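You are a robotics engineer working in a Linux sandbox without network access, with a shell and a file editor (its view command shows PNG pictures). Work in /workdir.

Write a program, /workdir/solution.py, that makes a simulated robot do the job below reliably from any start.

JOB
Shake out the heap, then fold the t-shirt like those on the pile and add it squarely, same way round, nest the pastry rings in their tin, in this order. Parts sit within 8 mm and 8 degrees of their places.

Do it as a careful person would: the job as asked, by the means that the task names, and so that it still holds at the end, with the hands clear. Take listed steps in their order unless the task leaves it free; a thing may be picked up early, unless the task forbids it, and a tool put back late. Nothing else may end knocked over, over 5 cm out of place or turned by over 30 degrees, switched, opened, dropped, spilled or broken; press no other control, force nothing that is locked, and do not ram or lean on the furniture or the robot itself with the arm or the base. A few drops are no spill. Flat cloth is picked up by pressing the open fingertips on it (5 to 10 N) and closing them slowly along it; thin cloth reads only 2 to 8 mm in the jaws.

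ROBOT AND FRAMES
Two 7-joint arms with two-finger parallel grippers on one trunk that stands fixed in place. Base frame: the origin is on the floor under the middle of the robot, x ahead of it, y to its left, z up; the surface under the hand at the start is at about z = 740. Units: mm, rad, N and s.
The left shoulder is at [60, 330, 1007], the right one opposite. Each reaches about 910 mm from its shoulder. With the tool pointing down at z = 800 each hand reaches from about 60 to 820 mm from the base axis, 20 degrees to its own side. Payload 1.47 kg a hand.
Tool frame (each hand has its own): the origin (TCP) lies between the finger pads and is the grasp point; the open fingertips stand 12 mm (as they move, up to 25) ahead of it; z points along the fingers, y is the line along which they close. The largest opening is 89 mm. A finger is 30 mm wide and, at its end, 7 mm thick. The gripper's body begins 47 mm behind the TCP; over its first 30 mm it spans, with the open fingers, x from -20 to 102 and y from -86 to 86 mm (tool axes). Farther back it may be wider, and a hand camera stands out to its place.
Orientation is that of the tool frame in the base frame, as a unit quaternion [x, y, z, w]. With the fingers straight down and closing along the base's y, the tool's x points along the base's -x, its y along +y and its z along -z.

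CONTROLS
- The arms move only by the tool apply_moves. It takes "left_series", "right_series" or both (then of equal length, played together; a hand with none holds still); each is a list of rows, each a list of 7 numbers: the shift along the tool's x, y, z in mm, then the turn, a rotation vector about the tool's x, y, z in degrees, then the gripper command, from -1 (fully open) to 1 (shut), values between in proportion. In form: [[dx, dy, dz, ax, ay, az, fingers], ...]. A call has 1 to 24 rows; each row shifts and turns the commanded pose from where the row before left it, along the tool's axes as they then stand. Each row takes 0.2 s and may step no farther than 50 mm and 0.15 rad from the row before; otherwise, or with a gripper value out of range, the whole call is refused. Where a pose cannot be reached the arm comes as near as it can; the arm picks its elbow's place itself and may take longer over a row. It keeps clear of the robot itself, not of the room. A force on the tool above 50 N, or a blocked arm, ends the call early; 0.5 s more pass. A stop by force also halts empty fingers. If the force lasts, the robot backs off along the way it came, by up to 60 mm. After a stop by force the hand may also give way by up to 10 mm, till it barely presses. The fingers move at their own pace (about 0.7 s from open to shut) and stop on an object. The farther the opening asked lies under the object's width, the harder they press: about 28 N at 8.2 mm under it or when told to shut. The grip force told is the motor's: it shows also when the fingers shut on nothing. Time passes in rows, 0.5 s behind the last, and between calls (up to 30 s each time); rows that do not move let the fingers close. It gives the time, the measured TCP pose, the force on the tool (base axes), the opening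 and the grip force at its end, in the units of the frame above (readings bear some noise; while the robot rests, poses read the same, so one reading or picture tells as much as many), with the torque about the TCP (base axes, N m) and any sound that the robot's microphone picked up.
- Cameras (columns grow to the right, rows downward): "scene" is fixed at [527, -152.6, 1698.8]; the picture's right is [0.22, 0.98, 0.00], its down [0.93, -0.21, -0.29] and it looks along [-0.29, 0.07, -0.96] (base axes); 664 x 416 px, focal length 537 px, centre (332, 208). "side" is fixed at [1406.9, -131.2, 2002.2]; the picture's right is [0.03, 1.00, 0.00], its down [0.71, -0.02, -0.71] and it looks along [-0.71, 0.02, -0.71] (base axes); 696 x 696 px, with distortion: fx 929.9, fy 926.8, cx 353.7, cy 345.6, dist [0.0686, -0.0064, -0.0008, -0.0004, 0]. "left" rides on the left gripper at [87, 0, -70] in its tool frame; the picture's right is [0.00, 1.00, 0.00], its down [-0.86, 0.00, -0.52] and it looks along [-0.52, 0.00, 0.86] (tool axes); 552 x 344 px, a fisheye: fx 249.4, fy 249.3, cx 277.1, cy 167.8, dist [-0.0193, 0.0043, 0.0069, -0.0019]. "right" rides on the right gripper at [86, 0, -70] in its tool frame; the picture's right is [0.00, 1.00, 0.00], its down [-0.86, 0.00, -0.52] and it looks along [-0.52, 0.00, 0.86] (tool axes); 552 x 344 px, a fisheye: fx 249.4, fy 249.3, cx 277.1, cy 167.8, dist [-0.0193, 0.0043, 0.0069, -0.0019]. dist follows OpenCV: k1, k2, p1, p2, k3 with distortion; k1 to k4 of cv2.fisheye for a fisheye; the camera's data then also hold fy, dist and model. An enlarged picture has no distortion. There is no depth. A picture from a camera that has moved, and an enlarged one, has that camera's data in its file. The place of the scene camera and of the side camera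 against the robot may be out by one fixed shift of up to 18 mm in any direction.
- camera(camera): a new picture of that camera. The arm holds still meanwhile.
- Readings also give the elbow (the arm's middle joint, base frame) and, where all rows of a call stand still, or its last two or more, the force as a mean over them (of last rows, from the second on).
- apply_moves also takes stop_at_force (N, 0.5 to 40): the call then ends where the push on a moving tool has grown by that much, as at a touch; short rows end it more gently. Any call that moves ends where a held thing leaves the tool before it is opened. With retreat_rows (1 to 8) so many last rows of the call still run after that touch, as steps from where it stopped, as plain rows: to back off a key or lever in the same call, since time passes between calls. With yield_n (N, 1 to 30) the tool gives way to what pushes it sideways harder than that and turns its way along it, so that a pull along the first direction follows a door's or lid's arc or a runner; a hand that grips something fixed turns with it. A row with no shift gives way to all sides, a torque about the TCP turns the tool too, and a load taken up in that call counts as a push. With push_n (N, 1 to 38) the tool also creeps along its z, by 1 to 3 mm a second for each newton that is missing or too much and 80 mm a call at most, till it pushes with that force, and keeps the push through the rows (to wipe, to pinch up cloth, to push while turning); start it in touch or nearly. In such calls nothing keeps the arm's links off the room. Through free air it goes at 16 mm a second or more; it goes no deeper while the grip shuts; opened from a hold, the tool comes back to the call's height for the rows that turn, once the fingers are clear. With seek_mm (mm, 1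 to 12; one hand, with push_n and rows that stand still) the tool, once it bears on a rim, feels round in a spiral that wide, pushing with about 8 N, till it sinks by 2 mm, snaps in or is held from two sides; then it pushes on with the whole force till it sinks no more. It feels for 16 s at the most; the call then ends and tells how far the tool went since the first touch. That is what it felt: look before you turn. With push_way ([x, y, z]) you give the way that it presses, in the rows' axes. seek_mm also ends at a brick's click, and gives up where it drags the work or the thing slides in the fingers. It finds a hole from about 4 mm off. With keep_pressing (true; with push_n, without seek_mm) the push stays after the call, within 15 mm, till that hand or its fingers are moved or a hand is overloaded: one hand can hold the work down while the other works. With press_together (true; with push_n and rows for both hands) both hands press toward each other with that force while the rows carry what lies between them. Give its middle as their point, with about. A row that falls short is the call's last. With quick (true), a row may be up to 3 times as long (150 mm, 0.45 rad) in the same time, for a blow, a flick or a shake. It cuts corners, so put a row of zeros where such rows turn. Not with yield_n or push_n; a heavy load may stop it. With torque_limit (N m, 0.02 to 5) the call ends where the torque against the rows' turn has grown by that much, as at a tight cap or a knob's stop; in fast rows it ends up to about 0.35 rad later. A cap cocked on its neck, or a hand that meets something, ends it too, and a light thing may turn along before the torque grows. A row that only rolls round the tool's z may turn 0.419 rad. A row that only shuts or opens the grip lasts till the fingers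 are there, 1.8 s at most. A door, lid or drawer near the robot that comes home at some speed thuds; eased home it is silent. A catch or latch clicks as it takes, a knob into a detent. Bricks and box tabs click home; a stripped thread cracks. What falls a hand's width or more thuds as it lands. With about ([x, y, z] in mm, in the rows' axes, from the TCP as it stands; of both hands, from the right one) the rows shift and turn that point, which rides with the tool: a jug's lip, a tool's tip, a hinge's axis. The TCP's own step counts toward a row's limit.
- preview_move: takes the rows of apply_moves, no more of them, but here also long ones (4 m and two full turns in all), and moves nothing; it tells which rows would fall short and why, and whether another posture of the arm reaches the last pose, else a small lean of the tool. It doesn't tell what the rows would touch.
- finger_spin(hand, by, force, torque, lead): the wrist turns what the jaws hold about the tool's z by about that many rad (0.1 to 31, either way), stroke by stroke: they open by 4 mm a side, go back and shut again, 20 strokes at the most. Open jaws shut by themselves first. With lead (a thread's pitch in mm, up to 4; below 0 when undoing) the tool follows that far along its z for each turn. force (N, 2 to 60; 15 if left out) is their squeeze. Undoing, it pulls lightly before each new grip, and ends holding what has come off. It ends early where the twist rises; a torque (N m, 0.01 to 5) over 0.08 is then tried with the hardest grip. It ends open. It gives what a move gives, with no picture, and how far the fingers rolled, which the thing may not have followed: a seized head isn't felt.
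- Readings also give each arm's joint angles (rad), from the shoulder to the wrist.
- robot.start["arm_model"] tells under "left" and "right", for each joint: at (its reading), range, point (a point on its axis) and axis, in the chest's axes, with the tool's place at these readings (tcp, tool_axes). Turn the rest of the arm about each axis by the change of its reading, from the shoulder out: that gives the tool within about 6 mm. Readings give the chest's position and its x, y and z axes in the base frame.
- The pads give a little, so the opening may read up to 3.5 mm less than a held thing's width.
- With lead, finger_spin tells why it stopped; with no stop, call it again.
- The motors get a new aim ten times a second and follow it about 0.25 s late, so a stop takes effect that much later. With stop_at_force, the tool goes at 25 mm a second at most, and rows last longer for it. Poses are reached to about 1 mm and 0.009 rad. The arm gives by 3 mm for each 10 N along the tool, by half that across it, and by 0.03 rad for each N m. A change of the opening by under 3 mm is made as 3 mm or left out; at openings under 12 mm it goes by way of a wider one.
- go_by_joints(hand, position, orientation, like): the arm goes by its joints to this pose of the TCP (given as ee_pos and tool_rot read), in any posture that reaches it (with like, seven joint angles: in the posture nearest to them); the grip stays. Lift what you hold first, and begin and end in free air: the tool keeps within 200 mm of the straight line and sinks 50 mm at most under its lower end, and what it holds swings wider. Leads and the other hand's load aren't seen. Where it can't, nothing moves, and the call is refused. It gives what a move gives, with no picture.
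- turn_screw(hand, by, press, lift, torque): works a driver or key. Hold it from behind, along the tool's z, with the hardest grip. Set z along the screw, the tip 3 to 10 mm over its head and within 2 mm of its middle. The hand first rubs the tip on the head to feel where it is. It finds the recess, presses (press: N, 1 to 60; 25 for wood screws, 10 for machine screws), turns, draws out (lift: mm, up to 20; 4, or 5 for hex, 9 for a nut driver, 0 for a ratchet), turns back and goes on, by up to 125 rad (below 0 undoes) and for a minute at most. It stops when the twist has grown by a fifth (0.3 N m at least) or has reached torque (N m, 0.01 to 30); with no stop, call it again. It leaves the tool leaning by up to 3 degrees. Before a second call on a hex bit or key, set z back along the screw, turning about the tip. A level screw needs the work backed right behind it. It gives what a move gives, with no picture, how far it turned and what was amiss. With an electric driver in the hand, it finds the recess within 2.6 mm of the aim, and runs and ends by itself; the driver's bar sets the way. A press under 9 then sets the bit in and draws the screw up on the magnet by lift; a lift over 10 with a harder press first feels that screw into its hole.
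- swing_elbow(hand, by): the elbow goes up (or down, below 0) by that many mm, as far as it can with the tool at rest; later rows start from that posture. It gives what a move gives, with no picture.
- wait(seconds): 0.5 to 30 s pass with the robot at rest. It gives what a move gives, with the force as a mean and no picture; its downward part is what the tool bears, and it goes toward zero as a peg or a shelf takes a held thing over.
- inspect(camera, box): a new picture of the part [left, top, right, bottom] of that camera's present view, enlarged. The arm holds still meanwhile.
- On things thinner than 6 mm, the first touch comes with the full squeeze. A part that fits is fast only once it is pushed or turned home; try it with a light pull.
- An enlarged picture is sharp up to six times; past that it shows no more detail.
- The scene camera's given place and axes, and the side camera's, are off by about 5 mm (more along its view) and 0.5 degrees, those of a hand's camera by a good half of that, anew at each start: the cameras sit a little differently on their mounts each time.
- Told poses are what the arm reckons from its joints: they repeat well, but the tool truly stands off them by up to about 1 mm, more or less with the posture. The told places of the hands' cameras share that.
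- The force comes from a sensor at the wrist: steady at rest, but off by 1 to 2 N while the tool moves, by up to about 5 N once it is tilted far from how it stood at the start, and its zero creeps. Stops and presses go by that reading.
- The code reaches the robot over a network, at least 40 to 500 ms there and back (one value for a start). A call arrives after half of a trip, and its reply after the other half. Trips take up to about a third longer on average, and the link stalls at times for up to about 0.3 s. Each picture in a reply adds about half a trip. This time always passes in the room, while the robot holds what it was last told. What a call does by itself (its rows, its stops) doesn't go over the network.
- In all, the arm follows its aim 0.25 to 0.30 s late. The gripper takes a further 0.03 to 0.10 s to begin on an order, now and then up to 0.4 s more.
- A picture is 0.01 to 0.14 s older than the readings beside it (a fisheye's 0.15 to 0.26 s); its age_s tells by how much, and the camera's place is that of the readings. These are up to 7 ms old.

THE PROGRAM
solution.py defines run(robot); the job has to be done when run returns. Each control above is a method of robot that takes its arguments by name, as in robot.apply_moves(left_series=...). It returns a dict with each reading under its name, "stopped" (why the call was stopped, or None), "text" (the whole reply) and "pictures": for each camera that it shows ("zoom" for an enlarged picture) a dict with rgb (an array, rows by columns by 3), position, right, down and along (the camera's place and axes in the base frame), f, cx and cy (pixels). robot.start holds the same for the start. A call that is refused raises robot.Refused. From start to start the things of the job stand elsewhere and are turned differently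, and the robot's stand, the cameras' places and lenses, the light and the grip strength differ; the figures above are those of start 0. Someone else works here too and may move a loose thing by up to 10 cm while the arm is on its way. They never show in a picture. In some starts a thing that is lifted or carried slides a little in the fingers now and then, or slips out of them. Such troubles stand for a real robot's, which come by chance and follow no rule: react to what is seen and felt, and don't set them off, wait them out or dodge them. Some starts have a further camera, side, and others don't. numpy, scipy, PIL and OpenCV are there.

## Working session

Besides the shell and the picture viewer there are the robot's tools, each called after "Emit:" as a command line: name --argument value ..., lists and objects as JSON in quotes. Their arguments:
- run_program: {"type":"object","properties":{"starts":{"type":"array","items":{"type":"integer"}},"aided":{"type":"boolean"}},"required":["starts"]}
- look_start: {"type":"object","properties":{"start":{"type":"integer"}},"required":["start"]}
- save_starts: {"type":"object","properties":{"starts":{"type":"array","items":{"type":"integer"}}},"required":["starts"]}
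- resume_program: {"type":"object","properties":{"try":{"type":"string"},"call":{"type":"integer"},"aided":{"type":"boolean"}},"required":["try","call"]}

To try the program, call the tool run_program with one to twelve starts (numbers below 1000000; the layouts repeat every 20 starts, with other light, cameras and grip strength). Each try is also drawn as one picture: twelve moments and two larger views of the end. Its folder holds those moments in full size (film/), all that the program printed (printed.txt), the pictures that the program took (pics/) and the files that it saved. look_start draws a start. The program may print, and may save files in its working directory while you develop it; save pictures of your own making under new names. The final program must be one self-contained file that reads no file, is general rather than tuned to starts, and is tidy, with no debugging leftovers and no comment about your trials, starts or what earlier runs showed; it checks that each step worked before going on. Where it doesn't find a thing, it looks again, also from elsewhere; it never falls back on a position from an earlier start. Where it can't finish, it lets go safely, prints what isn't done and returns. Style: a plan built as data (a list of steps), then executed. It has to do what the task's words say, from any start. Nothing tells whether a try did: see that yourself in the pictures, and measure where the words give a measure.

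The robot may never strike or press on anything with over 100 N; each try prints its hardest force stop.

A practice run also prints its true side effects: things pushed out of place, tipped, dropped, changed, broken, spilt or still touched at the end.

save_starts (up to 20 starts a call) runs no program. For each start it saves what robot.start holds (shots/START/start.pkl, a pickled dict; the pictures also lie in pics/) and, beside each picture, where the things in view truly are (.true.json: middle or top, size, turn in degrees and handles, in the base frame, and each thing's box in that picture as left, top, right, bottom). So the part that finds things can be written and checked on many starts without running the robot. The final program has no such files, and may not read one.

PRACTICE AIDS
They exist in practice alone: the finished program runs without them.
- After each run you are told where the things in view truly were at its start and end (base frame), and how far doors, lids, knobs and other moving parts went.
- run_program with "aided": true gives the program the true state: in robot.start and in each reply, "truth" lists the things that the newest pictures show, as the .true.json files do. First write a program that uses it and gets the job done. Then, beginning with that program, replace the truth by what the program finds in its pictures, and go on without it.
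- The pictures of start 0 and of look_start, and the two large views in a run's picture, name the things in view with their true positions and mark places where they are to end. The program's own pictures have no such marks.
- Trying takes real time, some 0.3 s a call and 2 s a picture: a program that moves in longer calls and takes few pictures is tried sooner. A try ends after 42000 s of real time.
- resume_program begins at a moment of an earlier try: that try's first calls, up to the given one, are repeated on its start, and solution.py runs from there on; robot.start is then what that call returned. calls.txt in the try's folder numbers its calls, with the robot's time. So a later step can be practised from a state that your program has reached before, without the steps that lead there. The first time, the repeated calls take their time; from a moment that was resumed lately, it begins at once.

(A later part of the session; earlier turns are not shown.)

```bash
cd /workdir; cat src/a_motion.py; cat src/z_plan.py
```

```text
"""Shakes out a t-shirt, folds it like those on the pile and adds it to them, then nests the pastry rings in their tin.

The job is a list of steps (build_plan) that execute runs in turn. Lengths are in mm and angles in degrees, in the base frame.
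"""
from collections import Counter, namedtuple
from functools import partial

import cv2
import numpy as np
from scipy import ndimage
from scipy.optimize import least_squares
from scipy.signal import fftconvolve
from scipy.spatial.transform import Rotation

# The robot. TIP is how far the tips of the shut fingers stand ahead of the TCP; a pace is in mm a row.
LEFT, RIGHT = HANDS = ('left', 'right')
OTHER = {LEFT: RIGHT, RIGHT: LEFT}
SIDE = {LEFT: 1, RIGHT: -1}
SHOULDER = {hand: np.array([60., 330. * SIDE[hand], 1007.]) for hand in HANDS}
CAMERA_ON_TOOL = np.array([86.5, 0., -70.])
FULL_GAP, TIP = 88.7, 24.
FAST, BRISK = 125., 80.
UP = np.array([0., 0., 1.])
POINTING_DOWN = Rotation.from_euler('x', 180, degrees=True)

# The table, the free part of it on which the shirt is folded, and the pile.
TABLE, PILE_TOP = 740., 782.
AREA_X, AREA_Y = (222., 720.), (-580., -115.)
FOLDED = np.array([229., 189.])

# One half of the spread shirt, as (from the hem, from the middle line), and the stretches of its outline.
HALF_SHIRT = np.array([(0, 0), (0, 159), (252, 159), (247, 202), (323, 240), (390, 122), (430, 50), (419, 0)], float)
SHIRT_PARTS = {'hem': (0, 1), 'side': (1, 2), 'sleeve': (2, 5), 'shoulder': (5, 7)}
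HEM_CORNER, SLEEVE_TIP, NECK_CORNER = HALF_SHIRT[[1, 4, 6]]

# Spreading it: the widest span of the hands, and the pinch at a corner.
WIDEST_SPAN, CORNER_INSET, CORNER_GAP = 435., 10., 30.

# The side folds: where they run at the hem and at the shoulders, and the arc over which the second flap goes.
HEM_FLAP, HEM_WIDTH, PAST_NECK, NEAR_SHOULDER, FAR_SHOULDER = 70., 176., 58., 96., 89.
FOLD_GAP, FOLD_RISE, FOLD_SLACK = 36., .75, {LEFT: 20., RIGHT: 42.}

# Holding the folded shirt by one end, with the wrists splayed to keep the hands apart.
EdgeGrip = namedtuple('EdgeGrip', 'inset gap lean')
HEM_GRIP, FOLD_GRIP = EdgeGrip(12., 36., 6.), EdgeGrip(8., 40., 22.)
SPLAY, CARRY_SPLAYS, CLOSEST_SPAN = 24., (14., 14.), 140.

# The fold in half: allowances for the cloth's sag and drift, for the length that the fold takes up, and for the uneven grips.
DRAG_HEIGHT, DRAG_SAG, DRAG_DRIFT, FOLD_LOSS, LEFT_LAG = 160., 76., 10., 15., 12.

# Laying it on the pile: the cloth in the jaws, how far the collar slides back, how the hands end, and the aim (ahead, left, turn).
BITE, OVERSHOOT, END_LEAN, END_HEIGHT, SQUARING, AIM = 29., 22., 10., 16., .7, (6., -3., -2.)

# The tin and the rings, largest first.
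Rim = namedtuple('Rim', 'diameter wall top')
TIN, TIN_FLOOR = Rim(68.7, 3.35, TABLE + 22), TABLE + 4
RING_HEIGHT, RING_GRIP = 32., 8.
RINGS = [Rim(diameter, 1.3, TABLE + RING_HEIGHT) for diameter in (58., 48.5, 39., 29.5, 20.)]
NEST_TOP = TIN_FLOOR + RING_HEIGHT


def unit(degrees):
    return np.array([np.cos(np.radians(degrees)), np.sin(np.radians(degrees))])


def axes(degrees):
    return np.array([unit(degrees), unit(degrees + 90)])


def bearing(v):
    return float(np.degrees(np.arctan2(v[1], v[0])))


def length(v):
    return float(np.linalg.norm(v))


def wrap(angle, around=0., period=360.):
    """The angle plus as many periods as bring it nearest to `around`."""
    return around + (angle - around + period / 2) % period - period / 2


def at(xy, z):
    return np.array([xy[0], xy[1], z], float)


def outward(hand, xy):
    return bearing(np.asarray(xy)[:2] - SHOULDER[hand][:2])


def tool_frame(spin, lean):
    """Fingers down, camera toward the bearing `spin`, then the fingers tipped toward `lean` (degrees)."""
    tip = Rotation.from_rotvec([lean[1], -lean[0], 0.], degrees=True)
    return tip * Rotation.from_euler('z', spin, degrees=True) * POINTING_DOWN


def lean_needed(hand, place, lean=(0., 0.)):
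    """How much the tool has to lean outward, on top of `lean`, for the wrist to stay within the arm's length."""
    more = np.arange(0., 80., .5)
    leans = np.radians(np.asarray(lean) + more[:, None] * unit(outward(hand, place)))
    tilt = np.linalg.norm(leans, axis=1, keepdims=True)
    ways = np.hstack([leans * np.sinc(tilt / np.pi), -np.cos(tilt)])
    wrist = place - 269 * ways - SHOULDER[hand]
    along = (wrist * ways).sum(1)
    across = np.linalg.norm(wrist - along[:, None] * ways, axis=1)
    return float(more[np.argmin(np.maximum(np.hypot(along, across - 76), 634.))])


def to(place=None, spin=None, lean=None, gap=None):
    """A goal for one hand; what is left out stays as it is."""
    nan = float('nan')
    return np.r_[[nan] * 3 if place is None else place, nan if spin is None else spin,
                 [nan] * 2 if lean is None else lean, nan if gap is None else gap].astype(float)


def fingertips(place, spin, lean, gap=None):
    """The goal that puts the tips of the nearly closed fingers at `place`."""
    return to(place - TIP * tool_frame(spin, lean).apply(UP), spin, lean, gap)


def abreast(middle, heading, span, lead, leans, splays):
    """The goals for both hands in a row across `heading`, the fingers leaning toward it and the wrists splayed apart.

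    The left hand stands off the row by the vector `lead`, the right one by as much the other way."""
    across, offset = unit(heading + 90), lead - at(unit(heading + 90), 0) * span / 2
    return {hand: fingertips(middle + SIDE[hand] * offset, heading + 90, lean * unit(heading) + SIDE[hand] * splay * across)
            for hand, lean, splay in zip(HANDS, leans, splays)}


AROUND = np.arange(360.)
CIRCLE = unit(AROUND).T
PARKED = {LEFT: to([330, 20, 1050], -55, (0, 0)), RIGHT: to([330, -540, 1120], 0, (0, 0))}


class Arms:
    """Moves both hands along paths given in the base frame. A pose is x, y, z, spin, lean (2), gap."""

    def __init__(self, robot):
        self.robot = robot
        self.read = dict(robot.start)
        self.pose = {}
        for hand in HANDS:
            frame = self.frame(hand)
            way = frame.apply(UP)
            lean = np.degrees(np.arccos(np.clip(-way[2], -1, 1))) * unit(bearing(way))
            spin = bearing((tool_frame(0., lean) * POINTING_DOWN).inv().apply(frame.apply([1., 0., 0.])))
            wrist = outward(hand, self.place(hand)) + SIDE[hand] * np.degrees(self.read[hand + '_joint angles'][6])
            gap = self.opening(hand) if self.read[hand + '_grasp_force'] < 5 else 0.
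            self.pose[hand] = to(self.place(hand), wrap(spin, wrist), lean, gap)

    def call(self, name, **arguments):
        reply = getattr(self.robot, name)(**arguments)
        self.read.update(reply)
        return reply

    def place(self, hand):
        return np.array(self.read[hand + '_ee_pos'], float)

    def frame(self, hand):
        return Rotation.from_quat(self.read[hand + '_tool_rot'])

    def opening(self, hand):
        return self.read[hand + '_opening']

    @staticmethod
    def reachable_frame(hand, pose):
        more = lean_needed(hand, pose[:3], pose[4:6])
        return tool_frame(pose[3], pose[4:6] + more * unit(outward(hand, pose)))

    def spread(self, poses, leg, step, turn):
        """The poses, one per row, that lead from `poses` through a leg at the given pace."""
        goals = {h: np.where(np.isnan(leg.get(h, to())), p, leg.get(h, to())) for h, p in poses.items()}
        share = np.linspace(0, 1, 25)
        cost = np.full(len(share) - 1, 1e-9)
        for h in poses:
            line = poses[h] + share[:, None] * (goals[h] - poses[h])
            frames = Rotation.concatenate([self.reachable_frame(h, p) for p in line])
            cost = np.maximum.reduce([cost, np.linalg.norm(np.diff(line[:, :3], axis=0), axis=1) / step,
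                                      (frames[:-1].inv() * frames[1:]).magnitude() / turn])
        rows = max(leg.get('rows', 1), int(np.ceil(cost.sum() - 1e-3)))
        stops = np.interp(np.arange(1, rows + 1) / rows, np.r_[0, np.cumsum(cost)] / cost.sum(), share)
        return [{h: poses[h] + s * (goals[h] - poses[h]) for h in poses} for s in stops]

    def move(self, *legs, step=48., **options):
        """Plays legs ({hand: goal}, with 'rows' to slow one down). Tells whether all of them ran."""
        quick = step > 50 or any(leg.get('step', 0) > 50 for leg in legs)
        most_step, most_turn = (149., .448) if quick else (49.8, .149)
        track = [{h: self.pose[h] for h in HANDS if any(h in leg for leg in legs)}]
        for leg in legs:
            pace = leg.get('step', step)
            track += self.spread(track[-1], leg, pace, min(.4, max(.135, pace / 300)) if quick else .135)
        if quick:
            options['quick'] = True
        for first in range(1, len(track), 24):
            part = track[first:first + 24]
            series = {}
            for h in part[0]:
                place, frame, rows = self.place(h), self.frame(h), []
                for pose in (poses[h] for poses in part):
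                    shift = frame.inv().apply(pose[:3] - place)
                    twist = (frame.inv() * self.reachable_frame(h, pose)).as_rotvec()
                    shift *= most_step / max(most_step, length(shift))
                    twist *= most_turn / max(most_turn, length(twist))
                    rows.append([*shift, *np.degrees(twist), np.clip(1 - 2 * pose[6] / FULL_GAP, -1, 1)])
                    place, frame = place + frame.apply(shift), frame * Rotation.from_rotvec(twist)
                series[h + '_series'] = np.round(rows, 5).tolist()
            stopped = self.call('apply_moves', **series, **options)['stopped']
            if 'push_n' not in options:
                stopped = stopped or any(length(p[:3] - self.place(h)) > 18 for h, p in part[-1].items())
            for h in part[0]:
                if stopped:
                    poses = [poses[h] for poses in track[first - 1:first + 24]]
                    self.pose[h] = min(poses[::-1], key=lambda p: length(p[:3] - self.place(h))).copy()
                else:
                    self.pose[h] = part[-1][h].copy()
                if stopped or 'push_n' in options:
                    self.pose[h][:3] = self.place(h)
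            if stopped:
                return False
        return True

    def askew(self, hand):
        """Whether the elbow has wandered off to one side."""
        return abs(self.read[hand + '_joint angles'][2]) > .42

    def take_posture(self, hand, goal):
        """Goes to a pose with the elbow up and the wrist unwound."""
        out = outward(hand, goal)
        like = np.radians([-SIDE[hand] * out, -25, 0, 110, 0, 70, SIDE[hand] * (goal[3] - out)])
        try:
            self.call('go_by_joints', hand=hand, position=goal[:3].tolist(), like=like.tolist(),
                      orientation=self.reachable_frame(hand, goal).as_quat().tolist())
        except self.robot.Refused:
            return
        self.pose[hand][:6] = goal[:6]


def viewpoint(xy, height, spin):
    """The goal that puts the hand's camera straight over xy, with the fingers out of its view."""
    lean = 22. * unit(spin)
    return to(at(xy, TABLE + height) - tool_frame(spin, lean).apply(CAMERA_ON_TOOL), spin, lean, FULL_GAP)


def project(picture, points):
    """Pixels of base-frame points in an enlarged (undistorted) picture."""
    d = np.asarray(points, float) - picture['position']
    depth = np.maximum(d @ np.asarray(picture['along']), 1.)
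    return np.stack([picture['f'] * (d @ np.asarray(picture['right'])) / depth + picture['cx'],
                     picture['f'] * (d @ np.asarray(picture['down'])) / depth + picture['cy']], -1)


def unproject(picture, pixels, z):
    """Where the rays through pixels meet the level plane at height z."""
    pixels = np.asarray(pixels, float)
    ray = (np.asarray(picture['along']) + (pixels[..., :1] - picture['cx']) / picture['f'] * picture['right']
           + (pixels[..., 1:] - picture['cy']) / picture['f'] * picture['down'])
    origin = np.asarray(picture['position'], float)
    return origin[:2] + ray[..., :2] * (z - origin[2]) / ray[..., 2:]




Step = namedtuple('Step', 'name action fallback tries until needed', defaults=[np.inf, True])


def build_plan():
    """Each step names the one to go back to if it does not work, how often and till what time it may be tried again,
    and whether the later steps need it."""
    find, shake, again, look = 'find the pile', 'shake out the heap', 'take a corner', 'find the tin and the rings'
    shirt_step = partial(Step, until=950.)
    return [Step(find, survey, find, 2),
            shirt_step(shake, shake_heap, shake, 3),
            shirt_step(again, take_a_corner, again, 6),
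            shirt_step('take the far corner', take_the_far_corner, again, 6),
            shirt_step('spread the t-shirt', spread_till_the_hem_shows, again, 8),
            shirt_step('lay it flat', lay_flat, again, 5),
            shirt_step('fold its first side', fold_first_side, again, 5),
            shirt_step('fold its second side', fold_second_side, again, 4),
            shirt_step('fold it in half', fold_in_half, again, 4),
            shirt_step('add it to the pile', add_to_pile, again, 4),
            shirt_step('have it lie squarely', check_pile, shake, 3, needed=False),
            Step(look, find_rings, look, 2),
            Step('gauge the camera', gauge_camera, look, 3),
            *(Step(f'nest the {ring.diameter:.0f} mm ring', partial(nest_ring, ring), look, 8) for ring in RINGS)]


def execute(job, plan):
    """Runs the steps in turn, going back where one of them did not work. Returns what is left undone."""
    names, index, failures, undone = [step.name for step in plan], 0, Counter(), []
    while index < len(plan):
        step = plan[index]
        try:
            step.action(job)
        except (Stopped, job.arms.robot.Refused) as trouble:
            print(f'{step.name}: {trouble}')
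            failures[step.name] += 1
            if failures[step.name] < step.tries and job.arms.read['time'] < step.until:
                index = names.index(step.fallback)
                continue
            if step.needed:
                break
            undone.append(step.name)
        index += 1
    return undone + names[index:]


def clear_hands(job):
    """Lays down whatever cloth is still held and takes both hands up and away."""
    holding = [hand for hand in HANDS if job.holds(hand)]
    if holding:
        for z in (1150, 800):
            job.arms.move({hand: to([430, 110 * SIDE[hand] - 330, z], lean=(0, 0)) for hand in holding})
        job.arms.move(*job.letting_go(holding, 50))
    job.park()


def run(robot):
    job = Job(robot)
    undone = execute(job, build_plan())
    clear_hands(job)
    print('Not done: ' + ', '.join(undone) if undone else 'Done.')
```

```bash
cd /workdir; cat src/b_vision.py; cat unaided.py; cat build.sh; cat rv.py; cat strips.py
```

```text
class TopView:
    """A picture redrawn as seen from straight above, on the plane at height z."""
    CELL = 2.
    ORIGIN = np.array([130., -760.])
    SHAPE = (390, 520)

    def __init__(self, picture, z):
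        self.z, self.eye = z, np.asarray(picture['position'], float)
        self.xy = self.ORIGIN + self.CELL * np.stack(np.indices(self.SHAPE), -1)
        pixels = project(picture, np.dstack([self.xy, np.full(self.SHAPE, z)])).astype(np.float32)
        smooth = cv2.GaussianBlur(picture['rgb'].astype(np.float32), (0, 0), 1.)
        self.rgb = cv2.remap(smooth, pixels[..., 0], pixels[..., 1], cv2.INTER_LINEAR) + 8
        red, green, blue = np.moveaxis(self.rgb, -1, 0)
        self.pink = ndimage.binary_opening((red + blue > 2.37 * green) & (red > blue) & (blue > .95 * green))

    def hidden_by(self, corners, top):
        """The cells covered by a block that stands on the table."""
        seen = [self.eye[:2] + (corners - self.eye[:2]) * (self.eye[2] - self.z) / (self.eye[2] - z) for z in (TABLE, top)]
        cells = np.round((np.vstack(seen) - self.ORIGIN) / self.CELL).astype(np.int32)[:, ::-1]
        return cv2.fillConvexPoly(np.zeros(self.SHAPE, np.uint8), cv2.convexHull(cells), 1) > 0

    def patches(self, hidden=False):
        """The patches of cloth, the largest first."""
        pink = self.pink & ~np.asarray(hidden)
        labels, count = ndimage.label(ndimage.binary_fill_holes(ndimage.binary_closing(pink, iterations=2)))
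        found = [labels == k for k in range(1, count + 1)]
        return [Patch(mask, self.xy[mask], ndimage.binary_erosion(mask, iterations=3) & ~pink)
                for mask in sorted(found, key=np.sum, reverse=True) if mask.sum() * self.CELL ** 2 > 6000]


class Frame(namedtuple('Frame', 'origin heading')):
    """Axes on the table: `ahead` toward the collar, `left` across."""

    @property
    def ahead(self):
        return unit(self.heading)

    @property
    def left(self):
        return unit(self.heading + 90)

    def local(self, points):
        return (points - self.origin) @ np.array([self.ahead, self.left]).T

    def world(self, ahead, left):
        return self.origin + ahead * self.ahead + left * self.left

    def corners(self, size):
        return np.array([self.world(a * size[0] / 2, b * size[1] / 2) for a in (1, -1) for b in (1, -1)])


class Patch(namedtuple('Patch', 'mask points printed')):
    """The cells of a piece of cloth, their places, and the cells that show its print."""

    @property
    def area(self):
        return len(self.points) * TopView.CELL ** 2

    @property
    def face_up(self):
        return self.printed.sum() * TopView.CELL ** 2 > 1200

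    def box(self):
        """The tightest rectangle: its frame, headed away from the print, and its length and width."""
        middle, size, angle = cv2.minAreaRect(self.points.astype(np.float32))
        if size[0] < size[1]:
            size, angle = size[::-1], angle + 90
        collar = np.array(middle) - self.points[self.printed[self.mask]].mean(0) if self.face_up else unit(0)
        return Frame(np.array(middle), wrap(wrap(angle, bearing(collar), 180))), np.array(size) + TopView.CELL

    def inward(self, tip):
        """The way from a point of the outline into the cloth."""
        way = self.points[np.linalg.norm(self.points - tip, axis=1) < 50].mean(0) - tip
        return way / length(way)

    def corner(self, near, toward):
        """The cloth's corner that is nearest to a place and points toward a bearing."""
        distance = np.linalg.norm(self.points - near, axis=1)
        close = self.points[distance < distance.min() + 30]
        return close[np.argmax(close @ unit(toward))]

    def ends(self, frame, left, width=10.):
        """Where the cloth begins and ends along a line that runs ahead in a frame."""
        local = frame.local(self.points)
        off = abs(local[:, 1] - left)
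        along = local[off < off.min() + width, 0]
        return along.min(), along.max()

    def flank(self, frame, side, stations):
        """How far the cloth reaches out to one side of a frame, at each station along it."""
        local = frame.local(self.points)
        return np.array([np.max(side * local[abs(local[:, 0] - s) < 3, 1], initial=-500.) for s in stations])

    def centre_line(self, frame, stations):
        """The frame that runs along the middle of a folded shirt, and the shirt's width at each station."""
        left, right = (self.flank(frame, side, stations) for side in (1, -1))
        slope, offset = straight_line(stations, (left - right) / 2)
        return Frame(frame.world(0, offset), frame.heading + np.degrees(np.arctan(slope))), left + right

    def print_like(self, model, frame):
        """Where a frame on the model comes to lie when its print is laid over this one, and which share of it fits."""
        middle, radius = np.int32((frame.origin - TopView.ORIGIN) / TopView.CELL), 65
        template = np.pad(model.printed, radius)[tuple(slice(cell, cell + 2 * radius + 1) for cell in middle)]
        cell, score, turn = best_match(self.printed, template, np.arange(-24., 25., 1.5))
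        return Frame(frame.origin + TopView.CELL * (cell - middle), frame.heading + turn), score / template.sum()


def straight_line(stations, values):
    """Slope and offset of the line through most of the values."""
    first, second = np.triu_indices(len(stations), 3)
    slope = np.median((values[second] - values[first]) / (stations[second] - stations[first]))
    return slope, np.median(values - slope * stations)


def score_of(found):
    return found[1]


def best_match(image, template, turns):
    """The cell, score and turn at which a square template, turned about its middle, fits an image best."""
    radius = len(template) // 2
    padded = np.pad(np.float32(image), radius)

    def match(turn):
        turned = cv2.warpAffine(np.float32(template), cv2.getRotationMatrix2D((radius, radius), turn, 1), template.shape)
        _, score, _, cell = cv2.minMaxLoc(cv2.matchTemplate(padded, turned, cv2.TM_CCORR))
        return np.array(cell[::-1]), score, turn
    return max(map(match, turns), key=score_of)


def signed_distance(mask, cell):
    """How far each cell lies outside the mask; below zero within it."""
    return cell * np.where(mask, .5 - ndimage.distance_transform_edt(mask), ndimage.distance_transform_edt(~mask) - .5)


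class Outline:
    """The outline of a spread t-shirt, laid over a patch of cloth as well as it goes. Its frame stands on the hem."""

    def __init__(self, patch, heading=0., within=180.):
        self.distance = signed_distance(patch.mask, TopView.CELL)
        rough = self.search(patch.mask, heading + np.arange(-within, within, 3.))
        samples = np.vstack([self.samples(part, side) for part in SHIRT_PARTS for side in (1, -1)])
        best = least_squares(lambda x: self.misses(Frame(x[:2], x[2]), samples), [*rough.origin, rough.heading],
                             loss='arctan', f_scale=6, x_scale=[1, 1, .25]).x
        self.frame = Frame(best[:2], wrap(best[2]))

    @staticmethod
    def search(mask, headings):
        cell, radius, middle = 2 * TopView.CELL, 75, NECK_CORNER[0] / 2
        polygon = np.vstack([HALF_SHIRT, HALF_SHIRT[-2:0:-1] * [1, -1]]) - [middle, 0]
        shape = cv2.fillPoly(np.zeros((2 * radius + 1,) * 2, np.uint8), [np.int32(polygon[:, ::-1] / cell + radius + .5)], 1) > 0
        distance = signed_distance(shape, cell)
        weights = .35 * shape - np.sign(distance) * np.clip(1.5 - abs(distance) / 12, 0, 1)
        cloth = cv2.resize(np.float32(mask), None, fx=.5, fy=.5, interpolation=cv2.INTER_AREA)
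        place, _, heading = best_match(cloth, weights, headings)
        return Frame(TopView.ORIGIN + cell * place - middle * unit(heading), heading)

    @staticmethod
    def samples(part, side):
        first, last = SHIRT_PARTS[part]
        edges = zip(HALF_SHIRT[first:last], HALF_SHIRT[first + 1:last + 1])
        return np.vstack([np.linspace(a, b, int(length(b - a) / 7), endpoint=False) for a, b in edges]) * [1, side]

    def misses(self, frame, samples):
        cells = (frame.origin + samples @ np.array([frame.ahead, frame.left]) - TopView.ORIGIN) / TopView.CELL
        return ndimage.map_coordinates(self.distance, cells.T, order=1, mode='nearest')

    def shows(self, part, *sides):
        """Whether the cloth follows this part of the outline on the given sides (1 left, -1 right)."""
        return all(np.mean(abs(self.misses(self.frame, self.samples(part, side))) < 12) > .68 for side in sides)

    def heads(self, heading):
        return abs(wrap(self.frame.heading - heading)) < 26

    def place(self, point, side):
        return self.frame.world(point[0], side * point[1])


class Edges:
    """The edges that a picture shows on a level square."""

    def __init__(self, picture, xy, z, reach, cell):
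        steps = np.arange(-reach, reach + cell / 2, cell)
        self.cell, self.xy = cell, np.asarray(xy) + np.stack(np.meshgrid(steps, steps, indexing='ij'), -1)
        self.eye = picture['position'] - at(xy, z)
        pixels = project(picture, np.dstack([self.xy, np.full(self.xy.shape[:2], z)])).astype(np.float32)
        self.rgb = 12 + cv2.remap(picture['rgb'].astype(np.float32), pixels[..., 0], pixels[..., 1], cv2.INTER_CUBIC,
                                  borderMode=cv2.BORDER_REPLICATE).clip(0)
        slope = np.gradient(cv2.GaussianBlur(np.log(self.rgb[..., :2].mean(2)), (0, 0), .6 + .2 / cell), cell)
        self.strength, self.way = np.tanh(np.hypot(*slope) / .06), np.arctan2(slope[1], slope[0])
        self.blue = np.clip(3 * (self.rgb[..., 2] / self.rgb[..., 0] - 1.2), 0, 1)

    def mean_at(self, values, offsets, weights=1.):
        """For each cell, the weighted mean of the values at these offsets from it."""
        cells = np.round(offsets / self.cell).astype(int)
        middle = abs(cells).max()
        kernel = np.zeros((2 * middle + 1,) * 2, complex)
        np.add.at(kernel, tuple((middle - cells).T), weights)
        return fftconvolve(values, kernel / len(cells), 'same').real

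    def facing(self, offsets, bearings, orders):
        """How well the edges at these offsets face the given ways. Order 1 asks for the brighter side to lie that way."""
        return np.mean([self.mean_at(self.strength * np.exp(1j * n * self.way), offsets, np.exp(-1j * n * np.radians(bearings)))
                        for n in orders], 0)

    def best(self, scores):
        cell = np.unravel_index(np.argmax(scores), scores.shape)
        return self.xy[cell], scores[cell]

    def rim(self, rim, allowed=True):
        """The middle of a rim that is brighter than its inside, and how well it shows, from 0 to 1."""
        inner = self.facing(CIRCLE * (rim.diameter / 2 - rim.wall), AROUND, (1, 2, 4))
        return self.best(allowed * (.7 * inner + .3 * self.facing(CIRCLE * rim.diameter / 2, AROUND, (2, 4))))

    def tilted(self, ring, allowed):
        """The middle, score and direction of tilt of a ring's rim that shows as an ellipse."""
        def fit(squash, axis):
            rim, normals = CIRCLE * [squash, 1] * (ring.diameter - ring.wall) / 2 @ axes(axis), CIRCLE * [1, squash]
            return *self.best(allowed * self.facing(rim, np.degrees(np.arctan2(*normals.T[::-1])) + axis, (2, 4))), axis
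        return max((fit(squash, axis) for squash in (.93, .85, .77, .68) for axis in range(0, 180, 12)), key=score_of)

    def tin(self, allowed=True):
        on_rim, beside = (self.mean_at(self.blue, CIRCLE * (TIN.diameter / 2 + out)) for out in (-TIN.wall / 2, 8))
        return self.best(allowed * (on_rim - beside))

    def is_blue(self, xy, rim):
        cells = (xy + CIRCLE * (rim.diameter - rim.wall) / 2 - self.xy[0, 0]) / self.cell
        return ndimage.map_coordinates(self.blue, cells.T, order=1, mode='nearest').mean() > .5

    def lying(self, ring, step, allowed):
        """The middle, score and axis of a ring on its side: two arches, joined by shading that runs along its axis."""
        arch, lines = ring.diameter / 2 * unit(np.linspace(15, 165, 31)).T, np.linspace(-.75, .75, 9)
        rise = arch[:, 1:] / (self.eye[2] - arch[:, 1:])

        def fit(axis):
            def seen(along):
                points = along * RING_HEIGHT / 2 * unit(axis) + arch[:, :1] * unit(axis + 90)
                return points + (points - self.eye[:2]) * rise
            ends = [self.facing(end, np.degrees(np.arctan2(*np.gradient(end, axis=0).T[::-1])) + 90, (2, 4)) for end in (seen(-1), seen(1))]
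            sides = np.array([(a * RING_HEIGHT, b * ring.diameter) for a in lines for b in (-1, 1)]) / 2 @ axes(axis)
            runs = self.facing(np.vstack([seen(a) for a in lines]), axis + 90, [2]) + self.facing(sides, axis + 90, (2, 4)) / 2
            return *self.best(allowed * np.cbrt(np.prod(np.clip([*ends, runs], 0, 1), 0))), axis
        return max(map(fit, np.arange(0., 180., step)), key=score_of)

    def within(self, distance, xy):
        return np.linalg.norm(self.xy - xy, axis=2) < distance

"""unaided.py: turns runs/*/pics into keep.pkl, and measures packets against the true end state"""
import sys,glob,json,pickle,os,cv2,numpy as np,rv,packet
from sol import *
# run: pile x, y, yaw; shirt middle; neck; own corners
END={
'019_start69':((673,-4,-92),(667,-8),(787,2),[(763,6),(744,-48),(704,22),(728,-48)]),
'019_start70':((627,59,-90),(614,54),(741,47),[(688,74),(662,-2),(666,91),(669,23)]),
'019_start71':((644,-44,-89),(646,-53),(766,-52),[(718,-7),(721,-136),(691,-45),(689,-69)]),
'019_start72':((690,15,-107),(679,10),(795,-35),[(762,27),(726,-63),(725,18),(726,-47)]),
'019_start73':((627,33,-76),(626,25),(737,56),[(716,85),(724,-19),(653,38),(681,9)]),
'019_start74':((616,-33,-99),(602,-37),(724,-55),[(687,-40),(668,-91),(636,-10),(657,-91)]),
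'019_start75':((637,42,-89),(627,41),(747,46),[(691,71),(709,-23),(673,59),(694,28)]),
}
if os.path.exists('ends.py'): exec(open('ends.py').read())
def keep(r):
    if os.path.exists(f'runs/{r}/keep.pkl'): return
    (x,y,yaw),mid,neck,C=END[r]; K=[]
    T={'folded pink t-shirt top':dict(centre=[x,y,771],yaw=yaw),'pink t-shirt':dict(own_corners=[],neck=[0,0,0])}
    for f in sorted(glob.glob(f'runs/{r}/pics/*_zoom.json')):
        p=json.load(open(f)); p={k:np.array(v) if isinstance(v,list) else v for k,v in p.items()}
        p['jpg']=cv2.imencode('.jpg',cv2.imread(f[:-4]+'png'),[1,95])[1].tobytes()
        K.append((os.path.basename(f)[:3],p,T,int(os.path.basename(f)[:3]),0))
    pickle.dump(K,open(f'runs/{r}/keep.pkl','wb'))
def pile_views(K,fr): return [i for i,k in enumerate(K) if length(k[1]['position'][:2]-fr.origin)<25 and abs(k[1]['position'][2]-1160)<12]
if __name__=='__main__':
    ims=[]
    for r in END:
        if not any(r.startswith(a) for a in sys.argv[2:]): continue
        keep(r); K=rv.load(r); (x,y,yaw),mid,neck,C=END[r]; fr=Frame(np.array([x,y],float),yaw+90.)
        V=pile_views(K,fr); a,b=V[-2:]
        model=[p for p in TopView(K[a][1],772).patches() if p.face_up][0]; est=model.box()[0]
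        p=[p for p in TopView(K[b][1],792).patches() if p.face_up][0]
        chest,share=p.print_like(model,est); ext=np.percentile(fr.local(p.points),[.3,99.7],axis=0).T; box,size=p.box()
        print(r,V,'neck',fr.local(np.array(neck)).round(),'mid',fr.local(np.array(mid)).round(),'extent',ext.round().tolist(),'size',np.ptp(ext,axis=1).round(),
              'boxturn',round(wrap(box.heading-fr.heading,0,90),1),'printturn',round(chest.heading-est.heading,1),'fill',round(p.area/size.prod(),2),'pile fill',round(model.area/model.box()[1].prod(),2),
              'est',(est.local(chest.world(99.5,0))-[99.5,0]).round())
        K[b][2]['pink t-shirt']['own_corners']=C; ims.append(packet.view(K[b],tag=f'{r.split("start")[1]}:{b}'))
    ims.append(packet.view(K[a],772,'pile before'))
    cv2.imwrite(sys.argv[1],rv.mont(ims,4,480)[...,::-1])
#!/bin/bash
# joins src/*.py into sol.py (the self-contained program)
cd /workdir; cat src/[a-z]_*.py > sol.py; python3 -c "import sol"
"""rv.py out cols size run:idx,idx-idx,tag ... : montage of kept pictures"""
import pickle,sys,cv2,numpy as np
def load(r):
    K=pickle.load(open(f'/workdir/runs/{r}/keep.pkl','rb'))
    for k in K:
        if 'jpg' in k[1]: k[1]['rgb']=cv2.imdecode(np.frombuffer(k[1]['jpg'],np.uint8),1)[...,::-1].copy()
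    return K
def mont(ims,cols,size):
    def fit(i):
        s=size/max(i.shape[:2]); i=cv2.resize(i,None,fx=s,fy=s,interpolation=cv2.INTER_AREA if s<1 else cv2.INTER_CUBIC); return i[:size,:size]
    ims=[fit(i) for i in ims]; rows=[]
    for n in range(0,len(ims),cols):
        part=ims[n:n+cols]; row=np.zeros((max(i.shape[0] for i in part),size*cols,3),np.uint8)
        for j,i in enumerate(part): row[:i.shape[0],j*size:j*size+i.shape[1]]=i
        rows.append(row)
    return np.vstack(rows)
def pick(K,idx):
    out=[]
    for i in idx.split(','):
        if i.lstrip('-').isdigit(): out.append(int(i)%len(K))
        elif i[0].isdigit(): a,b=i.split('-'); out+=range(int(a),min(int(b)+1,len(K)))
        else: out+=[n for n,k in enumerate(K) if k[0].startswith(i)]
    return out
if __name__=='__main__':
    ims=[]
    for spec in sys.argv[4:]:
        r,idx=spec.split(':'); K=load(r)
        for i in pick(K,idx):
            k=K[i]; im=k[1]['rgb'].copy(); cv2.putText(im,f'{r.split("start")[1]}:{i} {k[0][:14]}',(4,24),0,.8,(255,255,0),2); ims.append(im)
    cv2.imwrite(sys.argv[1],mont(ims,int(sys.argv[2]),int(sys.argv[3]))[...,::-1])
"""strips.py out run:idx(of the half fold) : first fold, strip, half fold and packet side by side, with measures"""
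import sys,cv2,numpy as np,rv,packet
from sol import *
class J: pass
def cloth(k,z=744):
    t=k[2]['folded pink t-shirt top']; pile=Frame(np.array(t['centre'][:2],float),t['yaw']+90)
    v=TopView(k[1],z); return v.patches(v.hidden_by(pile.corners(np.array([240,204.])),PILE_TOP))[0]
if __name__=='__main__':
  rows=[]
  for spec in sys.argv[2:]:
    r,a=spec.split(':'); K=rv.load(r); a=[int(x) for x in a.split(',')]
    i1,i2,i3,i4=a if len(a)==4 else (a[0]-2,a[0]-1,a[0],a[0]+2)
    j=J(); j.cloth=cloth(K[i1]); j.shirt=Outline(j.cloth,-86.,15.); near=near_fold(j)
    c=cloth(K[i2],749); st=c.ends(j.shirt.frame,0,40)[0]+np.arange(20.,371.,10.); f,w=c.centre_line(j.shirt.frame,st)
    h=cloth(K[i3],752); e=h.ends(f,0,40)[0]; g,w2=h.centre_line(f,e+np.arange(30.,181.,6.))
    print(r[-2:],'near',near.round(),'strip',w[[1,9,18,27,34]].round(),'half',w2[[0,8,16,25]].round(),h.box()[1].round(),'turn',round(g.heading-f.heading,1))
    ims=[]
    for i,z in((i1,744),(i2,749),(i3,752)):
        im,P=packet.ortho(K[i][1],Frame(f.world(215,0),f.heading),z,R=260,cell=1.15)
        for y in(-92,0,92): cv2.line(im,P((250,y)),P((-250,y)),(0,255,0),1)
        im=np.ascontiguousarray(im[:,20:350] if i==i1 else im[:,115:340]); cv2.putText(im,f'{r[-2:]}:{i}',(4,24),0,.7,(255,255,0),2); ims.append(im)
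    t=K[i4][2]['folded pink t-shirt top']; im,P=packet.ortho(K[i4][1],Frame(np.array(t['centre'][:2],float),t['yaw']+90),792,R=260,cell=1.15)
    cv2.rectangle(im,P((114.5,94.5)),P((-114.5,-94.5)),(0,255,0),1); ims.append(im[:,115:340][:,::-1]); rows.append(np.hstack(ims))
  if len(rows)%2: rows.append(rows[0]*0)
  cv2.imwrite(sys.argv[1],np.vstack([np.hstack(rows[k:k+2]) for k in range(0,len(rows),2)])[...,::-1])
```

```bash
cd /workdir; cat src/d_rings.py; for s in 74 75; do echo == $s; cat runs/019_start$s/printed.txt; ls runs/019_start$s runs/019_start$s/pics | head -80; done
```

```text
def finger_reach(gap):
    """How far the fingertips stand ahead of the TCP."""
    return TIP - 12 * (gap / FULL_GAP) ** 2.5


def hover(job, goal):
    """Brings the left hand over the rings to a pose just above them."""
    arms = job.arms
    if arms.askew(LEFT):
        job.go({LEFT: to(at(arms.place(LEFT), 930))}, step=BRISK)
        arms.take_posture(LEFT, np.r_[at(goal, 930), goal[3:]])
    level = np.clip(arms.place(LEFT)[2], max(goal[2], 830), 870)
    job.go({LEFT: np.r_[at(goal, level), goal[3:]]}, {LEFT: goal}, step=BRISK)


def close_picture(job):
    return job.arms.call('inspect', camera=LEFT, box=[137, 20, 417, 300])['pictures']['zoom']


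def locate(job, rim, xy, spin):
    """Where a rim lies that is expected at xy, seen from just above it; None if it is not there."""
    hover(job, to(at(xy, rim.top + 58), spin, (0, 0), rim.diameter + 16))
    edges = Edges(close_picture(job), xy, rim.top + job.depth_error, rim.diameter / 2 + 16, .25)
    found, score = edges.rim(rim)
    if score > .5 if rim is TIN else score > .66 and not edges.is_blue(found, rim):
        return found - job.side_error @ axes(spin)


def find_rings(job):
    """Finds the tin and, largest first, the rings that stand outside it."""
    job.go({RIGHT: PARKED[RIGHT]}, step=FAST)
    wanted, job.rings, job.overviews, job.tin, job.socket = RINGS[len(job.nested):], {}, [], None, None
    for xy, height in (((380, 40), 460), ((410, -110), 460), ((340, 110), 400)):
        lift = {LEFT: to(at(job.arms.place(LEFT), max(job.arms.place(LEFT)[2], 900)))}
        job.overviews.append(job.picture_from(LEFT, viewpoint(xy, height, outward(LEFT, xy)), [lift]))
        edges = Edges(job.overviews[-1], (400., -30.), RINGS[0].top, 300, 1.)
        if job.tin is None:
            place, score = edges.tin()
            if score < .45:
                continue
            job.tin = place
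        for ring in (ring for ring in wanted if ring not in job.rings):
            place, score = edges.rim(ring, bare_table(job, edges))
            if score > .62 and length(place - job.mistaken.get(ring, np.inf)) > 15:
                job.rings[ring] = place
        if len(job.rings) == len(wanted):
            break
    if job.tin is None:
        raise Stopped('the tin is not to be seen')


def obstacles(job):
    """The tin, the standing rings and the near end of the pile, each as a middle and a radius."""
    corners = job.pile.corners(job.pile_size - 40)
    return ([(place, rim.diameter / 2) for rim, place in [(TIN, job.tin), *job.rings.items()]]
            + [(place, 20.) for a, b in ((0, 2), (2, 3), (3, 1)) for place in np.linspace(corners[a], corners[b], 7)])


def bare_table(job, edges):
    return (edges.xy[..., 0] > AREA_X[0] + 6) & ~np.any([edges.within(radius + 9, place) for place, radius in obstacles(job)], 0)


def room(job, places, but=None):
    return min(np.linalg.norm(places - place, axis=-1).min() - radius for place, radius in obstacles(job) if place is not but)


def gauge_camera(job):
    """Looks at one ring from opposite sides: its size and its two places tell how the camera sits on the hand."""
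    if job.side_error is not None:
        return
    if not job.rings:
        raise Stopped('no ring is to be seen')
    (ring, xy), pictures = max(job.rings.items(), key=lambda item: item[0].diameter), []
    spins = outward(LEFT, xy) + np.array([-90., 90.])
    for spin in spins:
        hover(job, to(at(xy, ring.top + 58), spin, (0, 0), ring.diameter + 16))
        pictures.append(close_picture(job))
    fits = {depth: [Edges(picture, xy, ring.top + depth, 50, .25).rim(ring) for picture in pictures] for depth in np.arange(-15., 12., 1.5)}
    depth = max(fits, key=lambda depth: sum(score for _, score in fits[depth]))
    (first, _), (second, _) = fits[depth]
    if min(score for _, score in fits[depth]) < .66 or length(first - second) > 24:
        raise Stopped('the ring does not show from both sides')
    job.depth_error, job.side_error = depth, axes(spins[0]) @ (first - second) / 2


def holds_ring(job, ring):
    return -4.5 < job.arms.opening(LEFT) - ring.diameter < 3


def lower(job, goal, pace, *first):
    """Goes down gently. Tells whether the way was free."""
    return job.arms.move(*first, {LEFT: goal, 'step': pace}, stop_at_force=3)


def open_and_lift(job, by=6):
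    place = job.arms.place(LEFT)
    job.go({LEFT: to(gap=min(job.arms.opening(LEFT) + by, FULL_GAP))}, {LEFT: to(), 'rows': 2},
           {LEFT: to(at(place, max(place[2] + 10, 835)))})


def set_aside(job, lean):
    """Sets what the left hand holds down on a free part of the table, the fingers leaning by so much."""
    spot, spin = max(np.array([(330., -240.), (410., -240.)]), key=lambda xy: min(room(job, xy), 95)), -125.
    job.go({LEFT: to(job.arms.place(LEFT) + 60 * UP)}, {LEFT: fingertips(at(spot, 830), spin, lean * unit(spin))})
    lower(job, fingertips(at(spot, TABLE + 12), spin, lean * unit(spin)), 4.)
    open_and_lift(job, 22)


def find_lying(job, ring):
    """The middle and the axis of a ring that lies on its side, or None."""
    def fit(picture, xy, reach, step):
        edges = Edges(picture, xy, TABLE + ring.diameter / 2, reach + 40, 1.)
        return edges.lying(ring, step, bare_table(job, edges) & edges.within(reach, xy))
    tiles = [(x, y) for x in range(260, 560, 90) for y in range(-210, 190, 90)]
    afar = max((fit(picture, xy, 64, 15) for picture in job.overviews[:2] for xy in tiles), key=score_of)
    if score_of(afar) > .33:
        spin = wrap(afar[2], outward(LEFT, afar[0]), 180)
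        close = fit(job.picture_from(LEFT, viewpoint(afar[0] + 70 * unit(spin), 270, spin)), afar[0], 24, 4)
        xy, score, axis = max(afar, close, key=score_of)
        if score > .45:
            return xy - job.side_error @ axes(spin), axis


def find_leaning(job, ring):
    """The middle and the direction of tilt of a ring that has come down on the tin or against it."""
    spin = outward(LEFT, job.tin)
    edges = Edges(job.picture_from(LEFT, viewpoint(job.tin, 300, spin)), job.tin, TABLE + 42, 120, .7)
    others = np.any([edges.within(other.diameter / 2, place) for other, place in job.rings.items()], 0)
    xy, _, axis = edges.tilted(ring, edges.within(85, job.tin) & ~others)
    return xy - job.side_error @ axes(spin), axis


def recover(job, ring, socket):
    """Stands up a ring that lies on its side or leans on the tin."""
    lying = find_lying(job, ring)
    xy, axis = lying or find_leaning(job, ring)
    spin = wrap(axis, outward(LEFT, xy), 180)
    if lying:
        tips, lean = at(xy, TABLE + max(ring.diameter / 2 - 5, 7.5)), -8 * unit(spin)
    else:
        tips, lean = at(xy, 4 + (socket.top if length(xy - job.tin) < 46 else TIN.top)), (0, 0)
    sides = xy + np.outer((1, -1), unit(spin + 90)) * ring.diameter / 2
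    gap = min(ring.diameter + np.clip(2 * (room(job, sides) - 12), 20, 40), FULL_GAP)
    job.mistaken.clear()
    hover(job, fingertips(at(tips, 825), spin, lean, gap))
    if lower(job, fingertips(tips, spin, lean), 4.) or job.tip(LEFT)[2] < tips[2] + 5:
        job.go({LEFT: to(gap=11)}, {LEFT: to(), 'rows': 2})
        if job.arms.opening(LEFT) > 15:
            return set_aside(job, 62. if lying else 0.)
    open_and_lift(job)


def take_ring(job, ring):
    """Grips a standing ring by its top, the fingers turned away from its neighbours. Returns where it stood."""
    xy = job.rings[ring]
    fingers = np.array([(along, side * (ring.diameter / 2 + 16)) for along in (-15, 0, 15) for side in (1, -1)])
    spin = max(outward(LEFT, xy) + np.arange(-90., 91., 10.),
               key=lambda spin: min(room(job, xy + fingers @ axes(spin), xy), 18) - abs(spin - outward(LEFT, xy)) / 40)
    xy = locate(job, ring, xy, spin)
    if xy is None:
        job.mistaken[ring] = job.rings[ring]
        raise Stopped('no ring stands where it was seen')
    grip = at(xy, ring.top - RING_GRIP + finger_reach(ring.diameter))
    if lower(job, to(grip), 5., {LEFT: to(grip + 22 * UP), 'step': 5.}):
        job.go({LEFT: to(grip, gap=ring.diameter - 9)}, {LEFT: to()})
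        if holds_ring(job, ring):
            return xy
    open_and_lift(job)
    raise Stopped('the fingers did not get hold of the ring')


def insert(job, ring, socket, aim, foot):
    """Lowers the held ring, whose foot is `foot` under the TCP, into the socket. On a rim it lifts and tries beside."""
    arms, entry = job.arms, socket.top + foot
    home = max(TIN_FLOOR + 1 + foot, socket.top + 4.5 + finger_reach(ring.diameter))
    for shift in [np.zeros(2)] + [2.2 * unit(turn) for turn in (0, 180, 90, 270)] + [3.8 * unit(turn) for turn in range(0, 360, 45)]:
        xy, above = aim + shift @ axes(arms.pose[LEFT][3]), arms.place(LEFT)[2]
        if shift.any():
            above = max(above, entry) + 4
            job.go({LEFT: to(at(arms.place(LEFT), above))}, {LEFT: to(at(xy, above))})
        if not holds_ring(job, ring):
            raise Stopped('the ring slipped out')
        if lower(job, to(at(xy, home)), 2., {LEFT: to(at(xy, min(above, entry + 6))), 'step': 5.}):
            return
        if arms.place(LEFT)[2] < entry - 9:
            return job.go({LEFT: to(arms.place(LEFT) + 2.5 * UP)})
    raise Stopped('the ring does not go in')


def carry_to_tin(job, ring, socket):
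    arms, spin = job.arms, outward(LEFT, job.tin)
    stand = take_ring(job, ring)
    grip, taken_spin = arms.place(LEFT), arms.pose[LEFT][3]
    toward_middle = .7 * (job.tin - job.socket) / max(length(job.tin - job.socket), 3.)
    aim = job.socket + toward_middle - (stand - grip[:2]) @ unit(taken_spin) * unit(spin)
    level = grip[2] + NEST_TOP - TABLE + 9
    try:
        job.go({LEFT: to(at(grip, level))}, {LEFT: to(at(aim, level), spin)}, step=40)
        edges = Edges(close_picture(job), job.tin, TIN.top, 60, 1.)
        if score_of(edges.tin(edges.within(13, job.tin))) < .42:
            raise Stopped('the tin has moved')
        insert(job, ring, socket, aim, grip[2] - TABLE)
    except Stopped:
        if holds_ring(job, ring):
            job.go({LEFT: to(at(arms.place(LEFT), level))}, {LEFT: to(at(grip, level), taken_spin)}, step=40)
            lower(job, to(grip), 4.)
        raise
    finally:
        open_and_lift(job)


def nest_ring(ring, job):
    """Puts a ring into the tin, or into the ring that went in before it, and looks whether it sits there."""
    if ring in job.nested:
        return
    socket, spin = job.nested[-1]._replace(top=NEST_TOP) if job.nested else TIN, outward(LEFT, job.tin)
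    if ring in job.rings:
        if job.socket is None:
            job.socket = locate(job, socket, job.tin, spin)
            if job.socket is None:
                raise Stopped('the tin is no longer where it was')
            job.tin = job.socket
        carry_to_tin(job, ring, socket)
    job.socket = locate(job, ring._replace(top=NEST_TOP), job.tin, spin)
    if job.socket is None:
        if ring not in job.rings:
            recover(job, ring, socket)
        raise Stopped('the ring is not in the tin yet')
    job.nested.append(ring)
    job.rings.pop(ring, None)

== 74
lay it flat: the t-shirt does not lie flat
spread the t-shirt: stopped in row 3 (right hand): the held thing left the tool; the commanded pose is now the measured one
spread the t-shirt: the hem does not show
Done.
runs/019_start74:
calls.txt
film
film.png
keep.pkl
pics
printed.txt
solution.py

runs/019_start74/pics:
000_left.json
000_left.png
000_right.json
000_right.png
000_scene.json
000_scene.png
000_side.json
000_side.png
005_zoom.json
005_zoom.png
007_zoom.json
007_zoom.png
013_zoom.json
013_zoom.png
023_zoom.json
023_zoom.png
032_zoom.json
032_zoom.png
040_zoom.json
040_zoom.png
049_zoom.json
049_zoom.png
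051_zoom.json
051_zoom.png
061_zoom.json
061_zoom.png
070_zoom.json
070_zoom.png
077_zoom.json
077_zoom.png
085_zoom.json
085_zoom.png
093_zoom.json
093_zoom.png
104_zoom.json
104_zoom.png
112_zoom.json
112_zoom.png
121_zoom.json
121_zoom.png
129_zoom.json
129_zoom.png
138_zoom.json
138_zoom.png
147_zoom.json
147_zoom.png
154_zoom.json
154_zoom.png
163_zoom.json
163_zoom.png
170_zoom.json
170_zoom.png
178_zoom.json
178_zoom.png
185_zoom.json
185_zoom.png
193_zoom.json
193_zoom.png
200_zoom.json
200_zoom.png
211_zoom.json
211_zoom.png
213_zoom.json
213_zoom.png
227_zoom.json
227_zoom.png
231_zoom.json
231_zoom.png
233_zoom.json
233_zoom.png
== 75
take the far corner: a pose is out of reach
fold its first side: the first fold does not lie right
Done.
runs/019_start75:
calls.txt
film
film.png
keep.pkl
pics
printed.txt
solution.py

runs/019_start75/pics:
000_left.json
000_left.png
000_right.json
000_right.png
000_scene.json
000_scene.png
000_side.json
000_side.png
005_zoom.json
005_zoom.png
007_zoom.json
007_zoom.png
013_zoom.json
013_zoom.png
023_zoom.json
023_zoom.png
031_zoom.json
031_zoom.png
042_zoom.json
042_zoom.png
050_zoom.json
050_zoom.png
060_zoom.json
060_zoom.png
069_zoom.json
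069_zoom.png
079_zoom.json
079_zoom.png
087_zoom.json
087_zoom.png
090_zoom.json
090_zoom.png
099_zoom.json
099_zoom.png
107_zoom.json
107_zoom.png
114_zoom.json
114_zoom.png
121_zoom.json
121_zoom.png
129_zoom.json
129_zoom.png
138_zoom.json
138_zoom.png
146_zoom.json
146_zoom.png
153_zoom.json
153_zoom.png
164_zoom.json
164_zoom.png
166_zoom.json
166_zoom.png
181_zoom.json
181_zoom.png
184_zoom.json
184_zoom.png
186_zoom.json
186_zoom.png
188_zoom.json
188_zoom.png
191_zoom.json
191_zoom.png
193_zoom.json
193_zoom.png
197_zoom.json
197_zoom.png
201_zoom.json
201_zoom.png
203_zoom.json
203_zoom.png
```

```bash
cd /workdir; python3 rv.py viz/r74.png 7 280 019_start74:0-27; python3 rv.py viz/r75.png 7 280 019_start75:0-21
```

```text
(no output)
```

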